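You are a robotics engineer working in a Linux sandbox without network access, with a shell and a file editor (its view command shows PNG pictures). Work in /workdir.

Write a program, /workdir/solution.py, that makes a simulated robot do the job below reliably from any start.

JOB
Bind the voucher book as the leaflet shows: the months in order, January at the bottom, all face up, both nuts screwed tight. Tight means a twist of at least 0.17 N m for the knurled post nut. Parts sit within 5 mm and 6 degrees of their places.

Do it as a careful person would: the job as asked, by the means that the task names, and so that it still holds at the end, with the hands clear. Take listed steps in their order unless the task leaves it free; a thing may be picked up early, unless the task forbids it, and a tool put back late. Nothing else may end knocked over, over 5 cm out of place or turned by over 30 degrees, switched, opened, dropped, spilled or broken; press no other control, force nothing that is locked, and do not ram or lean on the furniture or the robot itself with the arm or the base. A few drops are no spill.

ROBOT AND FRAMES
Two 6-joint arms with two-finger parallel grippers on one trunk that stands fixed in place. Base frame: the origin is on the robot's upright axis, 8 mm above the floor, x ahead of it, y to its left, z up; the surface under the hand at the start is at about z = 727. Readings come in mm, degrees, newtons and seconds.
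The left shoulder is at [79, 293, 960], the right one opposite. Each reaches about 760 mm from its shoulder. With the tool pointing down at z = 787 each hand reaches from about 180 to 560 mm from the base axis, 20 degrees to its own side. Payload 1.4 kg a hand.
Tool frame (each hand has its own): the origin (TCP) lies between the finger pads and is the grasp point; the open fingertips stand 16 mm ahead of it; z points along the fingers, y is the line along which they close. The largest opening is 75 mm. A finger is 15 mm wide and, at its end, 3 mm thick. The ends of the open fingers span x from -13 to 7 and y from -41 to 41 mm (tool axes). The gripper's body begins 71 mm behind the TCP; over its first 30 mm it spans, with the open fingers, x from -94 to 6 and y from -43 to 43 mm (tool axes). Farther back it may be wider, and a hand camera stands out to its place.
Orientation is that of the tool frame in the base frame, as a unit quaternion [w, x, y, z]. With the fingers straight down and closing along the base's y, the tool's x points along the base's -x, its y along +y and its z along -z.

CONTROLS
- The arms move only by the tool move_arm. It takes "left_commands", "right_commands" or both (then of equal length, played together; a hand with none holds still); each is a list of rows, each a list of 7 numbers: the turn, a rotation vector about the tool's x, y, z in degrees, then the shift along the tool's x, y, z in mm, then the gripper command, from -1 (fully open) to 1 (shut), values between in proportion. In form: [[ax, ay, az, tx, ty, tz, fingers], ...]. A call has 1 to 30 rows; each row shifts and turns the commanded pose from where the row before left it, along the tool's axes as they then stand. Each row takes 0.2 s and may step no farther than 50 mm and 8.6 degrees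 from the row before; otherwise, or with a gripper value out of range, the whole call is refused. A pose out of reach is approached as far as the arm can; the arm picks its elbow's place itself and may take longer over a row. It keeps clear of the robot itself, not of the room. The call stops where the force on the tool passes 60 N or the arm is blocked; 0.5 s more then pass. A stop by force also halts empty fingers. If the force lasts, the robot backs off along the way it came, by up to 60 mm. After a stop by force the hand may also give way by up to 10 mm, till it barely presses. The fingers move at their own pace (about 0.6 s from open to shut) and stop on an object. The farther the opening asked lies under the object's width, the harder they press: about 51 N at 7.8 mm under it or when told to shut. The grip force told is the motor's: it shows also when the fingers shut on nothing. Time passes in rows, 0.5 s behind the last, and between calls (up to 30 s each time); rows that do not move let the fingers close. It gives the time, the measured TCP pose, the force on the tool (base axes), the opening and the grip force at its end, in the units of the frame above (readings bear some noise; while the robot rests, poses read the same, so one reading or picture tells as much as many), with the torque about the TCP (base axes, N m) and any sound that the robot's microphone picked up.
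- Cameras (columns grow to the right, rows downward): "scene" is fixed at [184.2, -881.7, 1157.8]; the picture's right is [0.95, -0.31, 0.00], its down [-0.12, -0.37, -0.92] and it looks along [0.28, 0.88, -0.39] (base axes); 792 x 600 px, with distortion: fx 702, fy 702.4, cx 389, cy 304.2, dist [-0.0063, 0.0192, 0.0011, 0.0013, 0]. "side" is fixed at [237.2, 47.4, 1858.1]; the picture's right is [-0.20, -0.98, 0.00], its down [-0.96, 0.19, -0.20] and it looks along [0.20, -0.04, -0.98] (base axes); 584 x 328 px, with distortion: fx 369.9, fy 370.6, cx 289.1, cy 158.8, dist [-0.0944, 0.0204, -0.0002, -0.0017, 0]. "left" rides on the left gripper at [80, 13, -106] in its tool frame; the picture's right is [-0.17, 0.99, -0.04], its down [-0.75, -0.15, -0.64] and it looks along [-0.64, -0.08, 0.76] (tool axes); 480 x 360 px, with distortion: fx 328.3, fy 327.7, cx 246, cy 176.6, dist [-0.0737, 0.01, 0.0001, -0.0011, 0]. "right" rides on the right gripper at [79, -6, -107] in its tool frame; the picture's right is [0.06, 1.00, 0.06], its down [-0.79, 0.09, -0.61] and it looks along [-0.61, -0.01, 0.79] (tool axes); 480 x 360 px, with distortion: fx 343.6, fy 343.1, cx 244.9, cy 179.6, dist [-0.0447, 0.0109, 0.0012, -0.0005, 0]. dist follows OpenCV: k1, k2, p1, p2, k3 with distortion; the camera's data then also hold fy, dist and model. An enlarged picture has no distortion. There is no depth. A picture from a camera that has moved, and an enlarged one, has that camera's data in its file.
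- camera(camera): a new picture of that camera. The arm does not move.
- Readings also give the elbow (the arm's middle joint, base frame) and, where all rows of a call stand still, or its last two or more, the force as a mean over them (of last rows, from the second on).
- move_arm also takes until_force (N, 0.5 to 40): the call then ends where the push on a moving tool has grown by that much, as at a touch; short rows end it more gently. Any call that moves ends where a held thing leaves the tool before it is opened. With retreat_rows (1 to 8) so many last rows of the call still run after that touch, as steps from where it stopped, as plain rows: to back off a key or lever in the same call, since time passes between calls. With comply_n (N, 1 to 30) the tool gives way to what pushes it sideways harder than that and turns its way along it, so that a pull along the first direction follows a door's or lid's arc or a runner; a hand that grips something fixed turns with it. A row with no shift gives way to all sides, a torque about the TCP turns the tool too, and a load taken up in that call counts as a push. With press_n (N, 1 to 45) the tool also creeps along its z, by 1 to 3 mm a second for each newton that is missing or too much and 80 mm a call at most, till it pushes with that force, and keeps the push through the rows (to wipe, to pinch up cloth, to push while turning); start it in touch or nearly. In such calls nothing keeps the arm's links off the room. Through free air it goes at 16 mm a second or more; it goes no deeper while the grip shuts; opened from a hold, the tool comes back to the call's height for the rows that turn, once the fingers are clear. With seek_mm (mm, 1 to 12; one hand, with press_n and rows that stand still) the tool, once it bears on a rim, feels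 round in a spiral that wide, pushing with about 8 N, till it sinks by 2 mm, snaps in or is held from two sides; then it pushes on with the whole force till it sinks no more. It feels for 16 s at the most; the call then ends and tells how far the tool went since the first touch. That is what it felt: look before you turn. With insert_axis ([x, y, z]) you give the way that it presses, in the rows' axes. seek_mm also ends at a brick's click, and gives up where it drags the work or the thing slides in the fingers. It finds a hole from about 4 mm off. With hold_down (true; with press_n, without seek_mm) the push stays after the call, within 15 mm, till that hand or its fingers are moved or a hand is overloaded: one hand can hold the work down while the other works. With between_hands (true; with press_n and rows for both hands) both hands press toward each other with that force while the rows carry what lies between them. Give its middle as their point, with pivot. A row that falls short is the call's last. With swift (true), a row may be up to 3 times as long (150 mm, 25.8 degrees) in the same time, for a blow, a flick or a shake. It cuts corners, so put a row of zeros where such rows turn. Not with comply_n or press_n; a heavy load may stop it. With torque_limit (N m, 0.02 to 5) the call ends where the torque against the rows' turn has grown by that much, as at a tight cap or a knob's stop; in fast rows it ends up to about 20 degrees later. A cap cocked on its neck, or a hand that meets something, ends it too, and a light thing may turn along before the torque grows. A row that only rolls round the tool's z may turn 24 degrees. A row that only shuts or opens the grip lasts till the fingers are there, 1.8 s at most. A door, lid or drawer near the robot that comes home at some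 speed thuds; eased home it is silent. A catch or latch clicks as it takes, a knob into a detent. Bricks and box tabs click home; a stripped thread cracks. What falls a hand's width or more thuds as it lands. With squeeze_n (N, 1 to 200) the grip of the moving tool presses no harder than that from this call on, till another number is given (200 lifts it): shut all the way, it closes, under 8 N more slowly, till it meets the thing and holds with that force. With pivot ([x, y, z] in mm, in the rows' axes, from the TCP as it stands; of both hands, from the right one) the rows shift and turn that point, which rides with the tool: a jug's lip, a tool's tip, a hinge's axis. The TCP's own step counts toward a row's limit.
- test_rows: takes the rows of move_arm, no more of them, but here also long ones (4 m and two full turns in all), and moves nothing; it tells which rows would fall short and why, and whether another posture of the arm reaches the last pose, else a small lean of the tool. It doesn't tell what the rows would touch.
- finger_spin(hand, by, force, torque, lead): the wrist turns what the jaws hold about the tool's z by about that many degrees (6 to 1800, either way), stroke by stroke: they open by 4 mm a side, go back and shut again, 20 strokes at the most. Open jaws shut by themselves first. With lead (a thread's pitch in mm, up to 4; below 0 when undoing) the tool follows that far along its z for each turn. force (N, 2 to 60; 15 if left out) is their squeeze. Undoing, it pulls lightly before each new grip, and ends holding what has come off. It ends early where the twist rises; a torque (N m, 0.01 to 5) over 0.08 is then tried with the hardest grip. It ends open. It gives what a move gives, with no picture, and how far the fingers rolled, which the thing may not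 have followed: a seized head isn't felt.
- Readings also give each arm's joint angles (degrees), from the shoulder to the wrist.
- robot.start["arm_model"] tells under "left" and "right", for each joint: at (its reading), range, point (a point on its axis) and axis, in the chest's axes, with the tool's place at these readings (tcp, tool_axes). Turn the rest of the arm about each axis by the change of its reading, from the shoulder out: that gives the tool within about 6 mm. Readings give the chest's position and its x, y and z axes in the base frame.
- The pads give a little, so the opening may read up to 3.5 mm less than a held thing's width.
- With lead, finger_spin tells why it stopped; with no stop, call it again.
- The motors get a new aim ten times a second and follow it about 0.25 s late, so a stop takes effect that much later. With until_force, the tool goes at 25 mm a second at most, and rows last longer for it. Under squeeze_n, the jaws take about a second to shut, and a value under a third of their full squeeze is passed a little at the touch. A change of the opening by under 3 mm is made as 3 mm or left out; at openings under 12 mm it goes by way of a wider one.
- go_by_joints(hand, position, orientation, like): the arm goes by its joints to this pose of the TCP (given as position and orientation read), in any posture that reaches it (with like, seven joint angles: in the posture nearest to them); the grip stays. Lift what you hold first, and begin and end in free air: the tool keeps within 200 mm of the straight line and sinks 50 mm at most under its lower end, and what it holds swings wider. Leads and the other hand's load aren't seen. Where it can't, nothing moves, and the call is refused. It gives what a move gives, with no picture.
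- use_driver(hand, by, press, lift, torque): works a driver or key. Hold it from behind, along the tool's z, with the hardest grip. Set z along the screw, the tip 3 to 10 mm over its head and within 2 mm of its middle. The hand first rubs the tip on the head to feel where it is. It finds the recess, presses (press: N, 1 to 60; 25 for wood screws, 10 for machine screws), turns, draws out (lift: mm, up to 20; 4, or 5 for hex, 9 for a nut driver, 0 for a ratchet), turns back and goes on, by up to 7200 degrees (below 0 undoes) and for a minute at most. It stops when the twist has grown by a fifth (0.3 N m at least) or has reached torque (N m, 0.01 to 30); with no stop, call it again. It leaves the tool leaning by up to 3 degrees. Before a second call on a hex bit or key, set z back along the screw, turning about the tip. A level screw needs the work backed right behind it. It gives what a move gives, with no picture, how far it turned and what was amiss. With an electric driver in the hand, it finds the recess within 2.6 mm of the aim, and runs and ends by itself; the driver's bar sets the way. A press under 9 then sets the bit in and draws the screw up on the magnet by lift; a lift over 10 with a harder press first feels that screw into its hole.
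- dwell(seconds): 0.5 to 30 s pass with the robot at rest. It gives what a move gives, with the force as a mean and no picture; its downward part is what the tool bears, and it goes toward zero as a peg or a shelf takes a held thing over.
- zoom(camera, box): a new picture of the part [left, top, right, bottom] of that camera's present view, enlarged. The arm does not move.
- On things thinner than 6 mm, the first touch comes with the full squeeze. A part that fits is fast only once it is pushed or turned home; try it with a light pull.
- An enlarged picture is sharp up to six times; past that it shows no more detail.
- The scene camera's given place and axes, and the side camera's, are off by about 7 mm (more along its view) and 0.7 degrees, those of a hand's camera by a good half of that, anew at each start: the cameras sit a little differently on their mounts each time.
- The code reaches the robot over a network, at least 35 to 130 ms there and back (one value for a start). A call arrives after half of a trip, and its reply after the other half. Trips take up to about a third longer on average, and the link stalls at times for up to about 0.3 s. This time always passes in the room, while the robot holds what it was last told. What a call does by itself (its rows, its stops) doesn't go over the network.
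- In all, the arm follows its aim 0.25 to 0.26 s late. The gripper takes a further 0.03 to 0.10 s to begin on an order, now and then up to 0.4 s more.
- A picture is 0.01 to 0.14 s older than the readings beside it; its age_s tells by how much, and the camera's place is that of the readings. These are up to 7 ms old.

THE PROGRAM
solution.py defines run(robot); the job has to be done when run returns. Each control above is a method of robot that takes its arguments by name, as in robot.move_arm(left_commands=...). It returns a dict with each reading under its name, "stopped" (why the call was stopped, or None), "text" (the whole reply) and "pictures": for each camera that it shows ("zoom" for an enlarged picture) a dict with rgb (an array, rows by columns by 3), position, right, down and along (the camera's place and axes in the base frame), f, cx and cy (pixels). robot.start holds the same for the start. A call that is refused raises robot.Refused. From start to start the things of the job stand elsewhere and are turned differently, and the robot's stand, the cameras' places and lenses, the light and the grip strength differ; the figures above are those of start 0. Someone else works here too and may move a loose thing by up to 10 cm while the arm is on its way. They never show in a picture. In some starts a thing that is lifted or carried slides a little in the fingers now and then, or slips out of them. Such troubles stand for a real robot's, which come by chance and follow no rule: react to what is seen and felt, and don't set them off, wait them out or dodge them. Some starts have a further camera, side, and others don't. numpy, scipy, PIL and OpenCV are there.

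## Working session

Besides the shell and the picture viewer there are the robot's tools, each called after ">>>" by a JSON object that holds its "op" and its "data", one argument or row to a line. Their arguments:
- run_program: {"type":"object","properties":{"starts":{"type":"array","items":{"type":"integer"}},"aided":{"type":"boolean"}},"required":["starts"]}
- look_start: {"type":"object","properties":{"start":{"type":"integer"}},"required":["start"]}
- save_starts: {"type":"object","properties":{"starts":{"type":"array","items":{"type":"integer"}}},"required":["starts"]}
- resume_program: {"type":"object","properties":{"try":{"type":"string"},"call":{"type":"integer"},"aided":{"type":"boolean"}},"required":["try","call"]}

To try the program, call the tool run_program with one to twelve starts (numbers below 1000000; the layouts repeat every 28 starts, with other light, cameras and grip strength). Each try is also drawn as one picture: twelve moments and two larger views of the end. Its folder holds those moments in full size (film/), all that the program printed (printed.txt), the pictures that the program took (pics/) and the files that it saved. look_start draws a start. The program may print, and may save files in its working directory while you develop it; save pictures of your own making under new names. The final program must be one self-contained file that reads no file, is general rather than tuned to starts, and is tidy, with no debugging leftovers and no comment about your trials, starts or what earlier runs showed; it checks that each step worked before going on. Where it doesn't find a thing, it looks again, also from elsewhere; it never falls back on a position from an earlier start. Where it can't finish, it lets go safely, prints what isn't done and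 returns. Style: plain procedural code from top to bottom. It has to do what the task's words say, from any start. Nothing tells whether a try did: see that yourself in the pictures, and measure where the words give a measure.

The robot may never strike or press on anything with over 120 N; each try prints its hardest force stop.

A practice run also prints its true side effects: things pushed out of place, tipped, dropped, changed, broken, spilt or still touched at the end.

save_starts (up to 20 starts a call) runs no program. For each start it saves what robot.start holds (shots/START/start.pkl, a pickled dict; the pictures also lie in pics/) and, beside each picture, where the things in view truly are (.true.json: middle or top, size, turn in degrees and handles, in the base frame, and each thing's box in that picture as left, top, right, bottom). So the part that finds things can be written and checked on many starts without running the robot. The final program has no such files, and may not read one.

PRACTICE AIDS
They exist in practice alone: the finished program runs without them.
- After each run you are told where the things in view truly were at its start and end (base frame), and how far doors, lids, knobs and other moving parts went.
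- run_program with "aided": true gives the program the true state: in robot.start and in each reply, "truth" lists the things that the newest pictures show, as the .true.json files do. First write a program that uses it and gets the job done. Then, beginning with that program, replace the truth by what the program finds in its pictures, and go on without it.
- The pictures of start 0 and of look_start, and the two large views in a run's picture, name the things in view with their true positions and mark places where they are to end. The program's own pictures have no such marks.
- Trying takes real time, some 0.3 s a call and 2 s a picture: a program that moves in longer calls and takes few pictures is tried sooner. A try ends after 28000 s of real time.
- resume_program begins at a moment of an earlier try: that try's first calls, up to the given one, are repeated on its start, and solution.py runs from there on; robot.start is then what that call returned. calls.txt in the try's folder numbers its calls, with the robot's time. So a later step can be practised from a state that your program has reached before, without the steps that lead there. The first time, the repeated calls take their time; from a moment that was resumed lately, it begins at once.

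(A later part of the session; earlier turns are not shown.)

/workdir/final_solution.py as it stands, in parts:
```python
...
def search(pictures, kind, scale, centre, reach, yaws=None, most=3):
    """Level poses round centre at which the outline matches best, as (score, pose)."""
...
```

>>> {"op": "run_program", "data": {
  "starts": [29,35,31,58]
}}

```text
start 29: the program ran to its end; ended at 1782 s after 1066 calls; force stops 0; side effects: none; picture: runs/053_start29/film.png
truly, at the start (base frame, mm): voucher book back middle [502.0, 35.0, 793.0], turned -94.0 degrees; january receipt bundle middle [533.0, -154.0, 738.0], turned -98.0 degrees; february receipt bundle middle [728.0, 327.0, 738.0], turned -80.0 degrees; march receipt bundle middle [355.0, -328.0, 738.0], turned -104.0 degrees; april receipt bundle middle [506.0, 204.0, 738.0], turned -95.0 degrees; may receipt bundle middle [681.0, -341.0, 738.0], turned -92.0 degrees; june receipt bundle middle [391.0, 409.0, 738.0], turned -82.0 degrees; july receipt bundle middle [364.0, -155.0, 738.0], turned -120.0 degrees; august receipt bundle middle [635.0, 264.0, 738.0], turned -88.0 degrees; september receipt bundle middle [387.0, 150.0, 738.0], turned -71.0 degrees; october receipt bundle middle [537.0, -350.0, 738.0], turned -118.0 degrees; november receipt bundle middle [572.0, 439.0, 738.0], turned -96.0 degrees; december receipt bundle middle [632.0, -151.0, 738.0], turned -73.0 degrees; voucher book cover middle [602.0, 45.0, 747.0], turned -97.0 degrees; clamp bar middle [663.0, 38.0, 749.0], turned -99.0 degrees; knurled post nut middle [426.0, 35.0, 741.0], turned -114.0 degrees
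truly, at the end (base frame, mm): voucher book back middle [281.0, 23.0, 793.0], turned -147.0 degrees; january receipt bundle middle [278.0, 25.0, 744.0], turned -148.0 degrees; february receipt bundle middle [282.0, 25.0, 752.0], turned -148.0 degrees; march receipt bundle middle [282.0, 24.0, 760.0], turned -147.0 degrees; april receipt bundle middle [279.0, 25.0, 767.0], turned -147.0 degrees; may receipt bundle middle [282.0, 26.0, 775.0], turned -148.0 degrees; june receipt bundle middle [282.0, 24.0, 782.0], turned -148.0 degrees; july receipt bundle middle [279.0, 26.0, 790.0], turned -148.0 degrees; august receipt bundle middle [282.0, 26.0, 797.0], turned -148.0 degrees; september receipt bundle middle [281.0, 24.0, 805.0], turned -148.0 degrees; october receipt bundle middle [279.0, 26.0, 812.0], turned -148.0 degrees; november receipt bundle middle [282.0, 26.0, 820.0], turned -148.0 degrees; december receipt bundle middle [282.0, 24.0, 828.0], turned -148.0 degrees; voucher book cover middle [282.0, 24.0, 833.0], turned -148.0 degrees; clamp bar middle [292.0, 11.0, 839.0], turned -147.0 degrees; knurled post nut middle [324.0, 30.0, 849.0], turned -33.0 degrees
The book is bound; the first nut took 0.45 N m and the second nut took 0.51 N m

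start 35: the program ran to its end; ended at 1622 s after 1021 calls; force stops 0; side effects: none; picture: runs/053_start35/film.png
truly, at the start (base frame, mm): voucher book back middle [535.0, 57.0, 791.0], turned -82.0 degrees; january receipt bundle middle [569.0, -100.0, 734.0], turned -85.0 degrees; february receipt bundle middle [709.0, 413.0, 734.0], turned -69.0 degrees; march receipt bundle middle [420.0, -309.0, 734.0], turned -111.0 degrees; april receipt bundle middle [536.0, 267.0, 734.0], turned -83.0 degrees; may receipt bundle middle [682.0, -269.0, 734.0], turned -57.0 degrees; june receipt bundle middle [379.0, 456.0, 734.0], turned -62.0 degrees; july receipt bundle middle [427.0, -116.0, 734.0], turned -73.0 degrees; august receipt bundle middle [623.0, 295.0, 734.0], turned -83.0 degrees; september receipt bundle middle [399.0, 272.0, 734.0], turned -93.0 degrees; october receipt bundle middle [577.0, -302.0, 734.0], turned -81.0 degrees; november receipt bundle middle [536.0, 465.0, 734.0], turned -91.0 degrees; december receipt bundle middle [681.0, -89.0, 734.0], turned -84.0 degrees; voucher book cover middle [632.0, 103.0, 744.0], turned 90.0 degrees; clamp bar middle [692.0, 102.0, 746.0], turned -92.0 degrees; knurled post nut middle [397.0, 13.0, 737.0], turned -75.0 degrees
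truly, at the end (base frame, mm): voucher book back middle [269.0, 120.0, 791.0], turned -144.0 degrees; january receipt bundle middle [267.0, 124.0, 741.0], turned -144.0 degrees; february receipt bundle middle [270.0, 123.0, 749.0], turned -144.0 degrees; march receipt bundle middle [270.0, 122.0, 757.0], turned -144.0 degrees; april receipt bundle middle [267.0, 123.0, 765.0], turned -144.0 degrees; may receipt bundle middle [270.0, 123.0, 772.0], turned -144.0 degrees; june receipt bundle middle [270.0, 122.0, 780.0], turned -144.0 degrees; july receipt bundle middle [267.0, 123.0, 788.0], turned -144.0 degrees; august receipt bundle middle [269.0, 123.0, 796.0], turned -144.0 degrees; september receipt bundle middle [270.0, 121.0, 804.0], turned -144.0 degrees; october receipt bundle middle [267.0, 123.0, 812.0], turned -144.0 degrees; november receipt bundle middle [270.0, 123.0, 819.0], turned -144.0 degrees; december receipt bundle middle [270.0, 121.0, 827.0], turned -144.0 degrees; voucher book cover middle [272.0, 122.0, 833.0], turned -144.0 degrees; clamp bar middle [282.0, 107.0, 839.0], turned -144.0 degrees; knurled post nut middle [250.0, 84.0, 850.0], turned -1.0 degrees
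The book is bound; the first nut took 0.47 N m and the second nut took 0.50 N m

start 31: the program ran to its end; ended at 1498 s after 978 calls; force stops 0; side effects: none; picture: runs/053_start31/film.png
truly, at the start (base frame, mm): voucher book back middle [466.0, 157.0, 789.0], turned -87.0 degrees; january receipt bundle middle [553.0, -8.0, 732.0], turned -65.0 degrees; february receipt bundle middle [525.0, 536.0, 732.0], turned -76.0 degrees; march receipt bundle middle [427.0, -203.0, 732.0], turned -92.0 degrees; april receipt bundle middle [395.0, 336.0, 732.0], turned -78.0 degrees; may receipt bundle middle [739.0, -163.0, 732.0], turned -62.0 degrees; june receipt bundle middle [289.0, 509.0, 732.0], turned -62.0 degrees; july receipt bundle middle [406.0, 1.0, 732.0], turned -75.0 degrees; august receipt bundle middle [534.0, 357.0, 732.0], turned -90.0 degrees; september receipt bundle middle [259.0, 232.0, 732.0], turned -63.0 degrees; october receipt bundle middle [573.0, -225.0, 732.0], turned -109.0 degrees; november receipt bundle middle [386.0, 540.0, 732.0], turned -82.0 degrees; december receipt bundle middle [655.0, 20.0, 732.0], turned -88.0 degrees; voucher book cover middle [564.0, 187.0, 742.0], turned 78.0 degrees; clamp bar middle [624.0, 171.0, 744.0], turned -102.0 degrees; knurled post nut middle [399.0, 148.0, 735.0], turned -66.0 degrees
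truly, at the end (base frame, mm): voucher book back middle [284.0, 20.0, 789.0], turned -123.0 degrees; january receipt bundle middle [283.0, 21.0, 739.0], turned -124.0 degrees; february receipt bundle middle [285.0, 22.0, 747.0], turned -124.0 degrees; march receipt bundle middle [287.0, 21.0, 755.0], turned -124.0 degrees; april receipt bundle middle [284.0, 22.0, 763.0], turned -124.0 degrees; may receipt bundle middle [286.0, 23.0, 770.0], turned -123.0 degrees; june receipt bundle middle [287.0, 20.0, 778.0], turned -124.0 degrees; july receipt bundle middle [283.0, 22.0, 786.0], turned -123.0 degrees; august receipt bundle middle [285.0, 22.0, 794.0], turned -123.0 degrees; september receipt bundle middle [287.0, 20.0, 801.0], turned -123.0 degrees; october receipt bundle middle [284.0, 22.0, 809.0], turned -123.0 degrees; november receipt bundle middle [286.0, 23.0, 817.0], turned -123.0 degrees; december receipt bundle middle [286.0, 21.0, 825.0], turned -124.0 degrees; voucher book cover middle [286.0, 23.0, 831.0], turned -124.0 degrees; clamp bar middle [301.0, 13.0, 836.0], turned -124.0 degrees; knurled post nut middle [279.0, -20.0, 847.0], turned 85.0 degrees
The book is bound; the first nut took 0.41 N m and the second nut took 0.41 N m

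start 58: the program ran to its end; ended at 1577 s after 900 calls; force stops 0; side effects: none; picture: runs/053_start58/film.png
truly, at the start (base frame, mm): voucher book back middle [509.0, 62.0, 805.0], turned -91.0 degrees; january receipt bundle middle [538.0, -153.0, 747.0], turned -91.0 degrees; february receipt bundle middle [673.0, 381.0, 747.0], turned -90.0 degrees; march receipt bundle middle [413.0, -368.0, 747.0], turned -120.0 degrees; april receipt bundle middle [549.0, 230.0, 747.0], turned -97.0 degrees; may receipt bundle middle [659.0, -347.0, 747.0], turned -127.0 degrees; june receipt bundle middle [397.0, 392.0, 747.0], turned -103.0 degrees; july receipt bundle middle [360.0, -108.0, 747.0], turned -100.0 degrees; august receipt bundle middle [656.0, 219.0, 747.0], turned -86.0 degrees; september receipt bundle middle [397.0, 217.0, 747.0], turned -104.0 degrees; october receipt bundle middle [528.0, -321.0, 747.0], turned -94.0 degrees; november receipt bundle middle [548.0, 420.0, 747.0], turned -61.0 degrees; december receipt bundle middle [642.0, -165.0, 747.0], turned -109.0 degrees; voucher book cover middle [618.0, 17.0, 756.0], turned -116.0 degrees; clamp bar middle [683.0, 1.0, 758.0], turned -100.0 degrees; knurled post nut middle [418.0, 29.0, 750.0], turned -75.0 degrees
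truly, at the end (base frame, mm): voucher book back middle [281.0, 54.0, 805.0], turned -105.0 degrees; january receipt bundle middle [284.0, 56.0, 754.0], turned -105.0 degrees; february receipt bundle middle [284.0, 54.0, 762.0], turned -105.0 degrees; march receipt bundle middle [285.0, 52.0, 770.0], turned -105.0 degrees; april receipt bundle middle [285.0, 56.0, 778.0], turned -105.0 degrees; may receipt bundle middle [285.0, 55.0, 786.0], turned -105.0 degrees; june receipt bundle middle [285.0, 53.0, 794.0], turned -105.0 degrees; july receipt bundle middle [285.0, 56.0, 802.0], turned -105.0 degrees; august receipt bundle middle [285.0, 55.0, 810.0], turned -105.0 degrees; september receipt bundle middle [285.0, 53.0, 818.0], turned -105.0 degrees; october receipt bundle middle [284.0, 57.0, 825.0], turned -105.0 degrees; november receipt bundle middle [284.0, 56.0, 833.0], turned -105.0 degrees; december receipt bundle middle [285.0, 54.0, 841.0], turned -105.0 degrees; voucher book cover middle [281.0, 57.0, 847.0], turned -105.0 degrees; clamp bar middle [298.0, 52.0, 853.0], turned -105.0 degrees; knurled post nut middle [310.0, 90.0, 864.0], turned -47.0 degrees
The book is bound; the first nut took 0.94 N m and the second nut took 0.61 N m
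```

```bash
cd /workdir; for d in runs/053_start*; do echo $d; grep -E "^(MISHAP|TWIST)" $d/log.txt | cut -c1-150; grep GAP $d/log.txt | cut -c4- | tr -d '\n'; echo; grep ^STEP $d/log.txt | cut -c6- | uniq -c | awk '{printf "%s:%s%s%s ", substr($2,1,3),$3=="nut"?$4:$3,substr($NF,1,1),($1>1?"x"$1:"")}'; echo; done
```

```text
runs/053_start29
MISHAP stopped in row 4 (left hand): the held thing left the tool; the commanded pose is now the measured one
TWIST [0.19, 0.26, 0.43, 0.33] True
TWIST [0.2, 0.25, 0.4, 0.51] True
TWIST [0.44, 0.41, 0.45] True
 3.3 3.0 2.7 2.3 1.9 1.6 1.2 0.6 0.1 -0.5 -0.9 -1.4 -1.9 3.9 3.7 3.4 3.0 2.6 2.1 1.7 1.3 0.9 0.5 -0.0 -0.5 -1.2
bac:carryl Jan:carryr Jan:bindl Feb:pushlx5 Feb:carryl Feb:bindl Mar:carryr Mar:bindlx2 Apr:bindl May:pushrx2 May:carryr May:bindl Jun:bindl Jul:bindl Aug:pushlx2 Aug:bindl Sep:carryl Sep:bindl Oct:carryr Oct:bindl Nov:carryl Nov:bindl Dec:pushr Dec:dragl Dec:carryr Dec:bindl cov:pushl cov:carryl cov:bindl bar:pushl bar:carryl bar:bindl fir:bindl sec:bindl 
runs/053_start31
MISHAP the fingers missed January
MISHAP stopped in row 11 (left hand): the held thing left the tool; the commanded pose is now the measured one
MISHAP stopped in row 7 (left hand): the held thing left the tool; the commanded pose is now the measured one
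TWIST [0.11, 0.31, 0.4, 0.52] True
TWIST [0.13, 0.27, 0.25, 0.27, 0.41] True
TWIST [0.27, 0.27, 0.41] True
 4.0 3.7 3.0 2.6 2.3 1.7 1.3 0.9 0.4 0.1 -0.4 -0.8 -1.4 4.2 4.2 3.9 3.6 3.3 2.7 2.3 1.6 1.2 0.8 0.5 -0.1 -0.4
bac:carryl Jan:carrylx2 Jan:bindl Feb:carrylx2 Feb:bindl Mar:carryr Mar:bindl Apr:bindl May:pushrx3 May:dragr May:carryr May:bindl Jun:bindl Jul:carryl Jul:bindl Aug:bindl Sep:carryl Sep:bindl Oct:carryr Oct:bindlx2 Nov:bindl Dec:pushl Dec:carryl Dec:bindl cov:carryl cov:bindl bar:pushl bar:bindl fir:bindl sec:bindl 
runs/053_start35
MISHAP stopped in row 1 (left hand): the held thing left the tool; the commanded pose is now the measured one
TWIST [0.17, 0.34, 0.43] True
TWIST [0.1, 0.5] True
TWIST [0.42, 0.47] True
 4.6 4.2 3.7 3.3 2.8 2.3 1.9 1.4 0.9 0.4 -0.2 -0.7 -1.1 -1.5 5.0 4.6 4.1 3.7 3.2 2.8 2.2 1.7 1.1 0.7 0.3 -0.2 -0.6 -1.1
bac:carryl Jan:dragl Jan:carryr Jan:bindl Feb:pushlx3 Feb:carryl Feb:bindl Mar:carryr Mar:bindl Apr:bindl May:pushrx2 May:carryr May:bindl Jun:bindl Jul:carryr Jul:bindl Aug:pushlx2 Aug:bindlx2 Sep:bindl Oct:carryr Oct:bindl Nov:carryl Nov:bindl Dec:pushrx2 Dec:carryr Dec:bindl cov:pushl cov:carryl cov:bindl bar:pushl bar:bindl fir:bindl sec:bindl 
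runs/053_start58
MISHAP February slipped
MISHAP stopped in row 3 (right hand): the held thing left the tool; the commanded pose is now the measured one
MISHAP stopped in row 5 (left hand): the held thing left the tool; the commanded pose is now the measured one
TWIST [0.29, 0.24, 0.22, 0.13, 0.57] True
TWIST [0.04, 0.16, 0.15, 0.43, 0.61] True
TWIST [0.28, 0.23, 0.19, 0.18, 0.44, 0.94] True
 2.2 2.0 1.5 1.2 0.8 0.3 -0.2 -0.5 -1.1 -1.7 2.4 2.2 1.7 1.2 0.8 0.2 -0.2 -0.5 -0.9 -1.5
bac:carryl Jan:carryr Jan:bindl Feb:pushlx2 Feb:carrylx2 Feb:bindl Mar:carryr Mar:bindl Apr:bindl May:carryr May:bindl Jun:bindl Jul:carryrx2 Jul:bindl Aug:pushlx2 Aug:carryl Aug:bindl Sep:bindl Oct:carryr Oct:bindl Nov:bindlx2 Dec:carryr Dec:bindl cov:carryr cov:bindl bar:pushl bar:carryr bar:bindl fir:bindl sec:bindl 
```

View /workdir/runs/053_start29/film.png

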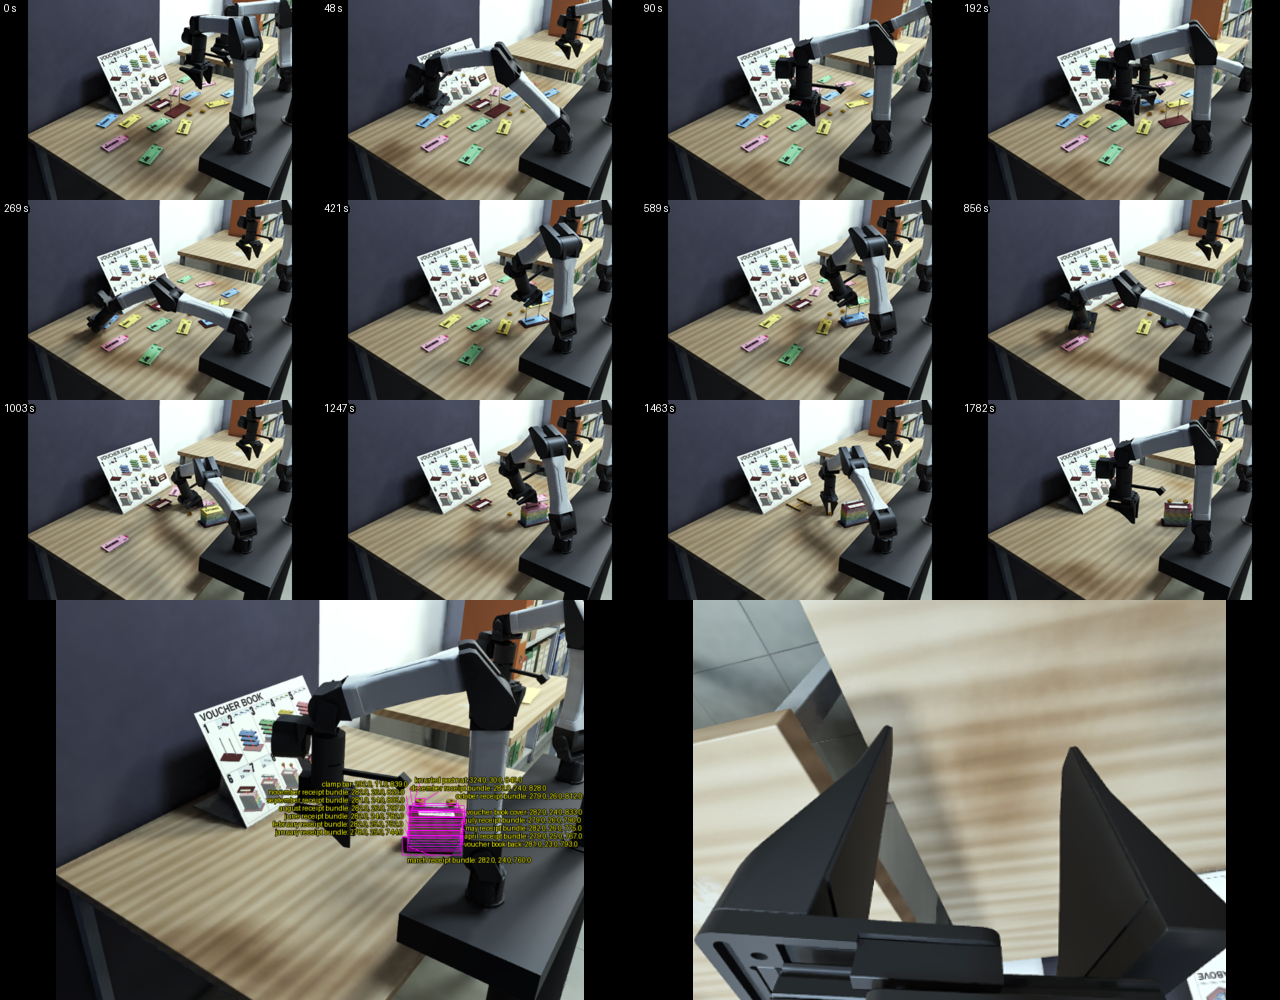

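```bash
cd /workdir && for d in runs/053_start* runs/049_start33 runs/045_start1[0-3]; do echo $d $(stat -c %y $d/ck0.pkl | cut -c12-19) $(stat -c %y $d/log.txt | cut -c12-19); grep ^CK $d/log.txt | awk '{k=$3; if(k!=p) printf "%s=%s ", substr($3,3,3), $NF; p=k; l=$NF} END{print "last",l}'; done; uptime; free -m; df -h /workdir | tail -1
```

```text
runs/053_start29 15:58:25 18:04:08
],)=0 bac=407 Jan=453 Feb=534 Mar=736 Apr=850 May=903 Jun=1043 Jul=1100 Aug=1159 Sep=1265 Oct=1343 Nov=1505 Dec=1624 cov=1779 bar=1874 fir=2121 sec=4536 fir=7174 =7538 last 7538
runs/053_start31 15:58:20 16:53:44
],)=0 bac=392 Jan=437 Feb=527 Mar=648 Apr=771 May=827 Jun=1079 Jul=1152 Aug=1267 Sep=1329 Oct=1412 Nov=1530 Dec=1599 cov=1720 bar=1803 fir=1874 sec=2511 fir=3187 =3319 last 3319
runs/053_start35 15:58:26 17:14:57
],)=0 bac=403 Jan=449 Feb=563 Mar=704 Apr=792 May=838 Jun=991 Jul=1044 Aug=1145 Sep=1264 Oct=1317 Nov=1414 Dec=1497 cov=1626 bar=1741 fir=1827 sec=3082 fir=4438 =4587 last 4587
runs/053_start58 15:58:46 17:33:26
],)=0 bac=393 Jan=439 Feb=545 Mar=712 Apr=832 May=881 Jun=972 Jul=1029 Aug=1137 Sep=1259 Oct=1314 Nov=1424 Dec=1506 cov=1594 bar=1703 fir=1857 sec=3107 fir=5314 =5676 last 5676
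runs/049_start33 09:45:12 12:20:21
],)=0 bac=738 Jan=779 Feb=858 Mar=929 Apr=1016 May=1073 Jun=1214 Jul=1284 Aug=1410 Sep=1508 Oct=1662 Nov=1867 Dec=2037 cov=2174 bar=2262 fir=2461 sec=5674 fir=9015 =9304 last 9304
runs/045_start10 07:22:01 08:39:52
],)=0 bac=721 Jan=759 Feb=850 Mar=944 Apr=1057 May=1108 Jun=1272 Jul=1347 Aug=1440 Sep=1568 Oct=1650 Nov=1746 Dec=1833 cov=1974 bar=2247 fir=2348 sec=3454 fir=4545 =4667 last 4667
runs/045_start11 07:21:17 08:29:38
],)=0 bac=722 Jan=767 Feb=860 Mar=962 Apr=1054 May=1100 Jun=1232 Jul=1283 Aug=1396 Sep=1492 Oct=1585 Nov=1680 Dec=1779 cov=1949 bar=2091 fir=2167 sec=3047 fir=3971 =4098 last 4098
runs/045_start12 07:22:01 08:36:51
],)=0 bac=715 Jan=755 Feb=834 Mar=960 Apr=1063 May=1110 Jun=1247 Jul=1307 Aug=1379 Sep=1540 Oct=1640 Nov=1723 Dec=1903 cov=2006 bar=2120 fir=2271 sec=3331 fir=4393 =4486 last 4486
runs/045_start13 07:21:16 08:43:42
],)=0 bac=752 Jan=794 Feb=877 Mar=1000 Apr=1130 May=1178 Jun=1273 Jul=1326 Aug=1405 Sep=1491 Oct=1541 Nov=1619 Dec=1702 cov=1770 bar=1854 fir=1975 sec=3115 fir=4808 =4943 last 4943
 18:05:57 up 23:46,  0 users,  load average: 0.32, 0.11, 0.03
               total        used        free      shared  buff/cache   available
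Mem:            3984         425        2899          13         922        3559
Swap:              0           0           0
/dev/vda        252G   12G   70G  15% /
```

```bash
cd /workdir && for s in 58 31; do grep -B13 -A1 "^TWIST" runs/053_start$s/log.txt | grep -v "camera\|NUT" | sed 's/move_arm l//; s/t=[0-9.]*//' | cut -c1-150; done
```

```text
  #777   n=4  p=[310.1, 94.2, 879.2] F=[-1.7, 1.5, -0.1] M=[-0.01, -0.01, 0.03] gap=39.7 grip=0.2  
  #778   n=3 {'squeeze_n': 200} p=[310.1, 94.0, 879.3] F=[-1.47, 1.25, -0.15] M=[0.04, 0.02, 0.02] gap=23.5 grip=52.8  
  #779   n=1  p=[309.8, 94.0, 878.3] F=[2.3, -0.1, 11.5] M=[0.03, -0.04, 0.01] gap=23.5 grip=53.3  
  #780   n=1  p=[309.4, 93.8, 877.5] F=[2.8, 0.6, 21.3] M=[0.27, -0.1, 0.07] gap=23.5 grip=52.9  
  #781   n=1  p=[308.2, 94.9, 875.8] F=[1.9, 3.5, 25.6] M=[0.18, -0.19, 0.1] gap=23.5 grip=53.2  
  #782   n=1  p=[307.2, 95.2, 874.0] F=[3.6, 3.7, 28.4] M=[0.19, -0.16, 0.1] gap=23.5 grip=53.2  
  #783   n=1  p=[307.2, 95.1, 873.7] F=[2.5, 3.5, 25.9] M=[0.1, -0.16, 0.29] gap=23.5 grip=52.8  
  #784   n=1  p=[307.0, 94.9, 873.0] F=[2.7, 1.5, 23.6] M=[0.18, -0.09, 0.24] gap=23.8 grip=52.6  
  #785   n=1  p=[309.0, 94.3, 872.5] F=[2.6, 1.5, 23.4] M=[0.08, -0.07, 0.22] gap=23.5 grip=53.1  
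  #786   n=1  p=[308.2, 94.6, 872.3] F=[2.7, 0.5, 21.5] M=[0.27, -0.07, 0.13] gap=23.2 grip=52.7  
  #787   n=1  p=[307.5, 94.3, 872.3] F=[1.0, 2.7, 20.5] M=[-0.06, -0.18, 0.57] gap=23.2 grip=53.2  
TWIST [0.29, 0.24, 0.22, 0.13, 0.57] True
  #788   n=3  p=[309.0, 94.7, 879.6] F=[-0.45, 0.09, -1.17] M=[-0.02, 0.01, -0.02] gap=40.3 grip=0.0  
--
  #861   n=5  p=[286.6, 17.2, 880.0] F=[-1.6, 1.4, -1.1] M=[0.04, -0.02, 0.01] gap=39.7 grip=0.2  
  #862   n=3 {'squeeze_n': 200} p=[287.6, 15.9, 880.2] F=[-0.71, 0.89, -0.05] M=[0.06, 0.04, 0.0] gap=23.5 grip=52.4  
  #863   n=1  p=[286.8, 15.8, 879.5] F=[2.8, -1.4, 11.1] M=[0.26, 0.01, -0.04] gap=23.5 grip=53.0  
  #864   n=1  p=[286.6, 15.7, 878.2] F=[3.2, -2.1, 18.1] M=[0.31, -0.06, -0.04] gap=23.8 grip=52.8  
  #865   n=1  p=[285.4, 17.0, 876.4] F=[3.6, 0.8, 24.1] M=[0.29, -0.13, -0.01] gap=23.8 grip=53.3  
  #866   n=1  p=[285.0, 17.4, 875.6] F=[2.6, 1.6, 26.9] M=[0.28, -0.19, -0.08] gap=23.8 grip=53.0  
  #867   n=1  p=[284.4, 17.7, 873.0] F=[3.5, 0.9, 29.2] M=[0.31, -0.15, -0.08] gap=23.8 grip=53.2  
  #868   n=1  p=[284.2, 17.5, 872.9] F=[2.4, 3.0, 26.6] M=[0.2, -0.23, 0.04] gap=23.5 grip=53.1  
  #869   n=1  p=[284.0, 17.5, 872.6] F=[2.8, 2.4, 25.1] M=[0.13, -0.17, 0.16] gap=23.2 grip=52.8  
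  #870   n=1  p=[284.2, 17.9, 872.8] F=[1.8, 0.2, 23.7] M=[0.13, -0.19, 0.15] gap=23.2 grip=52.5  
  #871   n=1  p=[283.9, 18.2, 872.0] F=[1.4, 2.1, 25.2] M=[0.11, -0.24, 0.43] gap=23.2 grip=52.4  
  #872   n=1  p=[283.4, 18.2, 872.5] F=[2.2, 0.6, 24.7] M=[0.21, -0.29, 0.61] gap=23.5 grip=53.2  
TWIST [0.04, 0.16, 0.15, 0.43, 0.61] True
  #873   n=3  p=[285.3, 18.8, 877.9] F=[0.81, -0.95, -1.74] M=[-0.06, 0.0, -0.06] gap=39.4 grip=0.0  
--
  #883   n=4  p=[308.8, 92.7, 880.7] F=[-1.3, 1.6, -1.1] M=[0.02, 0.0, 0.01] gap=40.0 grip=0.1  
  #884   n=3 {'squeeze_n': 200} p=[308.7, 91.8, 880.4] F=[-1.11, 1.12, 1.44] M=[0.03, 0.03, 0.01] gap=23.2 grip=53.3  
  #885   n=1  p=[308.7, 91.9, 879.4] F=[2.7, -1.2, 12.7] M=[0.28, 0.01, 0.08] gap=23.2 grip=52.9  
  #886   n=1  p=[308.2, 91.9, 878.6] F=[2.2, -0.2, 22.5] M=[0.29, -0.02, 0.09] gap=23.2 grip=53.0  
  #887   n=1  p=[306.6, 93.0, 876.8] F=[2.8, 1.5, 26.2] M=[0.32, -0.11, 0.07] gap=23.2 grip=52.9  
  #888   n=1  p=[306.0, 93.2, 874.7] F=[2.0, 2.9, 27.3] M=[0.14, -0.18, 0.13] gap=23.5 grip=52.5  
  #889   n=1  p=[305.6, 93.4, 873.2] F=[2.9, 3.2, 28.7] M=[0.21, -0.17, 0.2] gap=23.5 grip=53.2  
  #890   n=1  p=[305.7, 93.2, 872.5] F=[2.5, 4.3, 26.8] M=[0.17, -0.13, 0.28] gap=23.5 grip=52.6  
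  #891   n=1  p=[305.9, 92.9, 872.7] F=[2.4, 2.5, 24.9] M=[0.25, -0.04, 0.23] gap=23.8 grip=52.6  
  #892   n=1  p=[306.6, 92.5, 871.6] F=[2.0, 0.8, 24.3] M=[0.15, -0.14, 0.19] gap=23.5 grip=53.5  
  #893   n=1  p=[305.4, 93.2, 871.2] F=[2.4, -0.8, 22.5] M=[0.43, -0.06, 0.18] gap=23.2 grip=53.3  
  #894   n=1  p=[303.9, 93.6, 871.2] F=[2.9, -0.4, 24.1] M=[0.26, -0.06, 0.44] gap=23.2 grip=52.9  
  #895   n=1  p=[304.1, 92.7, 871.7] F=[3.1, 2.5, 25.4] M=[-0.13, -0.21, 0.94] gap=23.5 grip=52.8  
TWIST [0.28, 0.23, 0.19, 0.18, 0.44, 0.94] True
  #896   n=3  p=[307.0, 93.3, 878.2] F=[0.51, -0.71, -0.68] M=[-0.03, 0.03, -0.01] gap=40.3 grip=0.1  
  #845   n=4  p=[320.6, 39.6, 865.0] F=[-0.2, 0.5, -0.5] M=[0.01, -0.04, 0.01] gap=39.1 grip=0.0  
  #846   n=3 {'squeeze_n': 200} p=[320.5, 40.9, 864.7] F=[-0.06, 0.36, 0.07] M=[-0.03, -0.07, 0.01] gap=23.1 grip=50.8  
  #847   n=1  p=[319.9, 40.9, 863.7] F=[0.4, 1.7, 11.6] M=[0.11, -0.03, -0.04] gap=23.1 grip=51.3  
  #848   n=1  p=[319.5, 40.9, 862.6] F=[4.2, 1.5, 19.6] M=[0.2, 0.07, -0.05] gap=23.1 grip=50.9  
  #849   n=1  p=[318.7, 41.2, 860.5] F=[2.6, 2.8, 23.2] M=[0.26, 0.03, -0.08] gap=23.1 grip=51.4  
  #850   n=1  p=[318.1, 41.2, 857.4] F=[2.5, 2.4, 24.3] M=[0.26, 0.05, -0.07] gap=23.1 grip=51.4  
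  #851   n=1  p=[317.1, 41.9, 855.2] F=[1.8, 3.1, 27.1] M=[0.25, -0.11, -0.04] gap=23.1 grip=51.2  
  #852   n=1  p=[316.8, 41.1, 855.5] F=[1.5, 1.9, 26.8] M=[0.35, -0.04, 0.11] gap=22.8 grip=51.2  
  #853   n=1  p=[315.5, 41.0, 854.8] F=[3.3, 1.6, 26.4] M=[0.31, -0.04, 0.31] gap=22.8 grip=50.8  
  #854   n=1  p=[315.2, 40.7, 854.8] F=[1.9, 1.4, 25.4] M=[0.41, -0.04, 0.4] gap=22.8 grip=50.3  
  #855   n=1  p=[314.1, 41.1, 854.8] F=[1.6, 2.0, 26.6] M=[0.25, -0.05, 0.52] gap=22.8 grip=50.9  
TWIST [0.11, 0.31, 0.4, 0.52] True
  #856   n=3  p=[317.9, 38.8, 861.0] F=[1.03, -0.92, -0.67] M=[-0.01, 0.05, -0.04] gap=38.8 grip=0.1  
--
  #942   n=5  p=[276.4, -27.9, 866.5] F=[0.8, -1.4, 0.1] M=[0.04, 0.0, 0.05] gap=39.1 grip=0.0  
  #943   n=3 {'squeeze_n': 200} p=[275.9, -27.8, 866.0] F=[0.39, 0.1, 0.33] M=[0.03, 0.02, -0.03] gap=23.1 grip=50.8  
  #944   n=1  p=[275.5, -27.6, 864.8] F=[-1.1, 3.3, 6.8] M=[0.06, -0.09, 0.03] gap=23.1 grip=51.4  
  #945   n=1  p=[275.2, -27.7, 863.8] F=[2.7, 0.3, 16.5] M=[0.22, -0.13, 0.05] gap=23.1 grip=50.9  
  #946   n=1  p=[274.6, -27.2, 862.2] F=[2.7, 0.7, 23.0] M=[0.3, -0.07, 0.06] gap=23.1 grip=51.1  
  #947   n=1  p=[274.1, -27.0, 859.4] F=[2.6, 1.9, 23.9] M=[0.27, -0.07, 0.02] gap=23.1 grip=50.9  
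  #948   n=1  p=[273.4, -26.6, 857.1] F=[3.2, 2.1, 24.9] M=[0.3, -0.08, 0.07] gap=23.1 grip=51.3  
  #949   n=1  p=[272.9, -26.4, 856.9] F=[2.7, 1.4, 26.7] M=[0.31, -0.04, 0.13] gap=23.1 grip=50.6  
  #950   n=1  p=[271.8, -26.1, 856.8] F=[4.3, 0.2, 25.3] M=[0.47, 0.02, 0.27] gap=23.1 grip=51.1  
  #951   n=1  p=[271.2, -26.6, 856.9] F=[2.8, 1.4, 24.0] M=[0.41, -0.15, 0.25] gap=23.1 grip=51.0  
  #952   n=1  p=[270.2, -26.0, 856.5] F=[1.9, -0.3, 25.7] M=[0.45, -0.2, 0.27] gap=22.8 grip=50.8  
  #953   n=1  p=[269.6, -25.6, 856.2] F=[2.0, 1.2, 25.4] M=[0.45, -0.2, 0.41] gap=22.8 grip=50.7  
TWIST [0.13, 0.27, 0.25, 0.27, 0.41] True
  #954   n=3  p=[272.3, -26.8, 863.7] F=[0.44, -0.75, -0.7] M=[-0.02, 0.04, 0.01] gap=38.8 grip=0.2  
--
  #964   n=5  p=[319.5, 37.1, 862.9] F=[-0.8, 0.2, 0.1] M=[0.02, 0.06, 0.0] gap=38.8 grip=0.0  
  #965   n=3 {'squeeze_n': 200} p=[319.2, 37.6, 862.8] F=[-0.04, 0.67, 1.37] M=[-0.1, -0.08, 0.0] gap=23.1 grip=51.3  
  #966   n=1  p=[319.0, 38.0, 862.0] F=[3.1, -0.8, 11.1] M=[0.16, -0.03, 0.05] gap=23.1 grip=51.1  
  #967   n=1  p=[318.8, 38.1, 861.0] F=[4.0, -0.1, 20.0] M=[0.31, -0.01, -0.08] gap=23.1 grip=51.1  
  #968   n=1  p=[318.3, 38.4, 859.4] F=[2.4, 2.0, 25.2] M=[0.32, 0.03, -0.03] gap=23.1 grip=51.2  
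  #969   n=1  p=[317.4, 38.5, 857.4] F=[3.0, 2.8, 23.5] M=[0.33, 0.05, -0.04] gap=23.1 grip=50.7  
  #970   n=1  p=[316.4, 39.0, 855.1] F=[1.1, 3.0, 27.2] M=[0.37, -0.11, -0.04] gap=23.1 grip=50.3  
  #971   n=1  p=[315.9, 38.7, 854.9] F=[1.5, 3.1, 26.6] M=[0.29, -0.09, 0.27] gap=23.1 grip=50.8  
  #972   n=1  p=[315.9, 38.9, 854.8] F=[1.5, 1.9, 25.9] M=[0.32, -0.08, 0.27] gap=22.8 grip=51.1  
  #973   n=1  p=[315.1, 38.7, 854.6] F=[1.7, 3.0, 27.9] M=[0.36, -0.13, 0.41] gap=22.8 grip=51.0  
TWIST [0.27, 0.27, 0.41] True
  #974   n=3  p=[318.6, 35.7, 860.1] F=[1.87, -1.91, -0.35] M=[-0.03, 0.05, 0.0] gap=38.8 grip=0.0  
```

```bash
cd /workdir && sed -n '/^def tighten/,/^def screw/p' bak/src_049/ii_nuts.py; sed -n '/^def tighten/,/^def screw/p' bak/src_045/ii_nuts.py;  for s in 29 35; do grep -B10 "^TWIST" runs/053_start$s/log.txt | grep  "grip=[456]\|TWIST" | sed 's/.*p=\[[^,]*,[^,]*,//; s/\] F=\[[^,]*,[^,]*,//; s/\] M=\[[^,]*,[^,]*,//; s/\] gap=/ /; s/grip=.*//; s/TWIST.*/@/' | tr '\n' '|' | tr '@' '\n'; done; for d in runs/04[59]_start*; do echo $d; grep ^TWIST $d/log.txt | head -5 | cut -c1-130; done
```

```text
def tighten(w, name):
    """Turns a nut in small steps, pressing the book to the table; tells whether the twist was reached."""
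    straight(w, BINDER, turned(w, reach_for_nut(w, name), 28))
    fingers(w, BINDER, 0, squeeze_n=200)
    free = aimed(w, BINDER)
    bear(w, BINDER, 17, 30)
    pressed = aimed(w, BINDER)
    for angle in range(7, 120, 7):
        follow(w, BINDER, [turned(w, pressed, angle)])
        twist = w["reply"][BINDER + "_moment"][2]
        if twist > TWIST:
            break
    log("TWIST", twist, angle)
    follow(w, BINDER, [turned(w, free, angle - 6)] * 3, spread(w, "nut"))
    if twist > TWIST:
        rise(w, BINDER)
    return twist > TWIST


def screw_down(w, name):
def tighten(w, name):
    """Turns a nut in small steps, pressing the book to the table; tells whether the twist was reached."""
    straight(w, BINDER, turned(w, reach_for_nut(w, name), 28))
    fingers(w, BINDER, 0, squeeze_n=200)
    free = aimed(w, BINDER)
    bear(w, BINDER, 17, 30)
    pressed = aimed(w, BINDER)
    for angle in range(7, 120, 7):
        follow(w, BINDER, [turned(w, pressed, angle)])
        twist = w["reply"][BINDER + "_moment"][2]
        if twist > TWIST:
            break
    log("TWIST", twist, angle)
    follow(w, BINDER, [turned(w, free, angle - 6)] * 3, spread(w, "nut"))
    if twist > TWIST:
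        rise(w, BINDER)
    return twist > TWIST


def screw_down(w, name):
 863.2 0.14 -0.05 22.0 | 862.2 10.1 -0.03 22.0 | 861.1 18.9 -0.07 22.0 | 859.4 24.3 -0.06 22.0 | 858.1 27.0 -0.02 22.0 | 855.9 28.4 -0.08 22.0 | 856.0 27.6 0.19 22.0 | 856.9 29.5 0.26 21.7 | 856.2 27.7 0.43 22.0 | 856.5 27.6 0.33 22.0 |
| 864.7 0.69 0.06 22.0 | 864.1 9.4 0.02 22.0 | 862.8 19.2 -0.01 22.0 | 861.4 23.8 0.05 22.0 | 859.9 26.5 0.02 22.0 | 858.8 29.3 0.05 22.0 | 859.0 28.5 0.2 22.0 | 858.5 27.7 0.25 22.0 | 858.6 28.7 0.4 22.0 | 858.8 27.3 0.51 22.0 |
| 861.5 2.22 0.06 22.0 | 860.7 10.8 0.05 22.0 | 859.8 19.2 0.04 22.0 | 858.1 23.0 0.06 22.0 | 856.9 26.4 0.1 22.0 | 855.7 28.2 0.02 22.0 | 855.7 29.8 0.44 22.0 | 855.9 29.3 0.41 22.4 | 855.7 28.2 0.45 22.4 |
| 862.4 0.02 0.0 23.0 | 861.2 13.7 0.05 23.0 | 860.0 23.5 -0.02 23.0 | 858.7 28.7 -0.01 23.0 | 859.0 26.6 0.17 23.0 | 859.4 27.1 0.34 23.0 | 859.1 26.2 0.43 22.9 |
| 863.7 1.28 0.06 23.6 | 862.7 14.1 0.02 23.6 | 861.7 21.8 -0.05 23.6 | 860.2 28.5 -0.05 23.6 | 860.6 27.1 0.1 23.6 | 860.5 25.8 0.5 23.6 |
| 862.4 1.33 0.02 23.6 | 861.7 12.8 0.02 23.6 | 860.5 23.3 -0.05 23.6 | 858.4 27.4 -0.05 23.6 | 857.1 29.7 -0.05 23.6 | 857.2 27.6 0.42 23.6 | 857.8 27.4 0.47 23.6 |
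|runs/045_start10
TWIST 0.48 28
TWIST 0.49 28
TWIST 0.62 35
runs/045_start11
TWIST 0.47 49
TWIST 0.51 14
TWIST 0.46 14
runs/045_start12
TWIST 0.57 21
TWIST 0.5 14
TWIST 0.53 7
runs/045_start13
TWIST 0.7 14
TWIST 0.7 21
TWIST 0.59 7
runs/045_start14
TWIST 0.84 14
TWIST 0.76 7
TWIST 0.59 7
runs/045_start15
TWIST 0.8 21
TWIST 0.64 14
TWIST 0.54 7
runs/045_start16
TWIST 0.46 35
runs/045_start17
TWIST 0.54 28
TWIST 0.53 28
TWIST 0.56 28
runs/045_start19
TWIST 0.53 21
TWIST 0.63 42
TWIST 0.61 49
runs/045_start9
runs/049_start16
TWIST 0.59 14
TWIST 0.49 14
TWIST 0.48 21
runs/049_start28
TWIST 0.63 21
TWIST 0.63 14
TWIST 0.69 7
runs/049_start29
TWIST 0.33 119
TWIST 0.32 119
TWIST 0.41 119
TWIST 0.22 119
TWIST 0.29 119
runs/049_start31
runs/049_start33
TWIST 0.51 42
TWIST 0.64 35
TWIST 0.6 21
runs/049_start35
TWIST 0.41 119
TWIST 0.37 119
TWIST 0.48 56
TWIST 0.37 119
TWIST 0.4 119
runs/049_start36
TWIST 0.82 28
TWIST 0.76 21
TWIST 0.9 7
runs/049_start42
TWIST 0.47 14
TWIST 0.52 21
TWIST 0.82 7
runs/049_start46
TWIST 0.55 42
TWIST 0.53 56
TWIST 0.46 7
runs/049_start9
TWIST 0.55 14
TWIST 0.58 14
TWIST 0.48 7
```

```bash
cd /workdir && cat > T <<'E'
#!/usr/bin/env python
import sys,re,glob
for g in sys.argv[1:]:
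  for d in sorted(glob.glob(f'/workdir/runs/{g}')):
    print(d[14:]);cur=[];n=0
    for l in open(d+'/log.txt'):
        if "'squeeze_n': 200" in l: cur=[]
        mm=re.search(r'p=(\[.*?\]) F=(\[.*?\]) M=(\[.*?\]) gap=(\S+) grip=(\S+)',l)
        if mm: cur.append([eval(x) for x in mm.groups()])
        if l.startswith('TWIST') and n<3:
            n+=1;z0=cur[0][0][2];print(f'  g{cur[0][3]} f{cur[0][4]:.0f}',' '.join(f'{z0-c[0][2]:.0f}/{c[1][2]:.0f}/{c[2][2]*100:.0f}' for c in cur[1:]))
E
chmod +x T; ./T '04[59]_start*'
```

```text
045_start10
  g23.7 f58 1/13/3 1/18/0 1/16/41 2/14/30 2/14/29 2/14/48
  g23.5 f58 1/12/1 1/14/-11 2/21/-7 2/19/24 2/18/17 2/15/45 3/16/49
  g23.5 f58 1/15/-2 1/19/3 2/16/44 2/14/30 2/14/32 3/16/45 3/11/62
045_start11
  g23.4 f57 1/10/8 2/17/8 2/14/16 1/12/17 1/11/45 2/10/29 2/10/14 2/11/44 2/12/47
  g23.4 f56 1/13/2 1/18/-4 1/17/20 2/16/51
  g23.4 f57 1/10/2 2/17/-1 2/21/0 3/16/24 3/17/46
045_start12
  g25.7 f53 1/13/3 2/19/1 2/17/16 2/18/25 1/17/57
  g26.0 f53 1/11/1 2/18/-1 2/15/20 2/14/50
  g26.0 f53 1/12/-11 1/20/-9 1/17/53
045_start13
  g24.1 f54 1/13/8 2/21/1 2/17/15 2/16/70
  g25.1 f54 1/12/-1 2/20/0 2/21/15 2/20/19 2/19/70
  g24.9 f54 1/17/-2 1/13/59
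045_start14
  g22.4 f56 1/12/2 2/17/-4 2/16/20 2/16/84
  g22.1 f56 1/11/2 2/18/-1 2/17/76
  g22.6 f56 1/11/3 2/16/-8 2/21/-9 3/18/59
045_start15
  g23.5 f53 1/11/5 2/19/-2 2/19/20 1/18/22 1/15/80
  g23.5 f54 0/13/7 1/15/4 2/19/-1 2/18/20 1/17/64
  g24.0 f54 1/12/11 2/18/6 2/14/54
045_start16
  g23.2 f59 1/12/0 2/18/-1 3/16/35 3/13/27 4/14/45 4/13/44 4/11/46
045_start17
  g25.2 f53 1/14/-3 2/20/0 2/16/30 3/15/17 4/16/43 4/13/54
  g25.2 f53 1/14/-2 1/16/0 2/21/-2 2/19/13 3/15/21 3/13/40 4/12/53
  g25.2 f54 1/12/3 2/20/2 2/16/28 3/15/18 4/15/40 4/12/56
045_start19
  g22.5 f53 1/11/-1 2/20/-1 2/19/18 2/18/37 2/14/53
  g22.8 f53 1/14/9 2/20/10 2/18/13 2/18/17 1/18/38 2/15/27 2/15/42 2/13/63
  g22.8 f53 1/12/7 2/20/5 2/16/24 2/16/39 3/15/43 3/13/42 4/14/34 4/13/36 4/14/61
045_start9
049_start16
  g22.6 f59 1/12/-1 2/19/-3 3/17/43 3/17/59
  g22.6 f59 1/11/5 2/18/-5 2/17/39 3/16/49
  g23.2 f59 1/11/6 2/18/-6 3/13/24 3/11/34 4/12/48
049_start28
  g23.8 f51 1/8/7 2/19/4 2/20/14 2/18/21 3/18/63
  g24.0 f51 1/12/-3 2/19/-7 2/15/22 2/15/63
  g24.2 f51 1/11/5 2/18/0 2/17/69
049_start29
  g22.4 f51 1/9/-5 2/15/4 2/20/-6 3/17/23 3/15/22 4/15/23 4/15/29 4/14/27 5/14/25 5/15/29 5/17/29 5/15/32 5/17/25 5/12/24 6/12/23 6/17/36 6/13/29 6/12/19 6/16/34 7/16/33
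  g22.4 f52 1/10/1 2/17/2 2/19/-1 3/17/24 3/15/29 4/14/23 4/15/25 4/14/24 4/14/27 4/14/25 4/14/34 5/14/32 5/15/32 5/16/34 5/17/25 6/18/37 6/16/27 6/16/39 6/18/29 6/19/32
  g22.0 f52 1/10/0 2/16/0 2/21/-7 3/18/18 3/17/21 3/16/21 4/16/25 4/16/21 4/16/30 4/14/26 5/17/33 5/18/33 5/15/30 6/17/36 6/17/31 6/18/29 6/18/29 7/14/29 6/17/35 7/16/41
049_start31
049_start33
  g23.1 f57 1/12/7 2/20/7 2/19/11 2/20/12 2/15/45 3/15/32 3/16/30 3/14/51
  g23.2 f57 1/12/-1 2/19/2 2/17/17 2/17/37 2/15/22 3/13/32 3/14/64
  g23.2 f57 1/14/1 2/19/-4 2/16/18 2/13/39 2/13/60
049_start35
  g23.6 f59 1/10/9 1/19/6 1/19/33 1/18/34 1/16/22 1/15/31 0/16/29 0/15/29 1/16/31 1/17/32 0/17/35 0/19/33 0/19/36 0/19/29 1/20/36 1/20/38 1/19/31 1/18/27 1/19/41
  g23.4 f59 1/14/4 1/18/-2 1/18/17 1/16/36 1/17/39 1/18/32 1/17/40 0/16/32 0/17/30 0/17/35 0/16/35 0/18/36 0/20/39 0/21/31 0/20/40 1/18/35 1/20/40 1/20/39 1/21/37
  g23.5 f60 1/14/5 1/19/-1 1/17/17 1/16/32 1/15/29 1/14/34 1/16/39 1/19/33 0/18/45 0/17/48
049_start36
  g24.8 f51 1/12/-1 2/16/1 2/21/-9 3/17/12 3/21/18 4/15/41 4/15/82
  g24.9 f51 1/10/-2 2/18/-4 3/14/18 3/12/44 4/12/76
  g25.2 f51 1/10/4 2/18/0 2/14/90
049_start42
  g22.6 f56 1/11/-8 2/18/-13 2/18/23 2/17/47
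  g22.9 f57 1/13/-1 1/19/-6 2/19/22 2/16/31 3/17/52
  g23.0 f56 1/13/-2 2/18/-5 2/19/82
049_start46
  g24.6 f57 1/15/6 2/20/6 2/19/29 2/18/41 3/15/31 3/14/6 4/12/35 4/13/55
  g25.0 f56 0/13/3 1/20/0 2/15/12 2/17/26 2/14/44 3/12/44 3/9/32 4/10/11 4/9/42 4/7/53
  g24.2 f57 1/14/3 1/20/-1 2/17/46
049_start9
  g22.8 f58 1/14/-1 2/19/-1 2/19/13 2/20/55
  g22.8 f59 1/13/1 1/20/-1 2/20/12 2/20/58
  g22.8 f59 1/13/5 2/21/0 2/20/48
```

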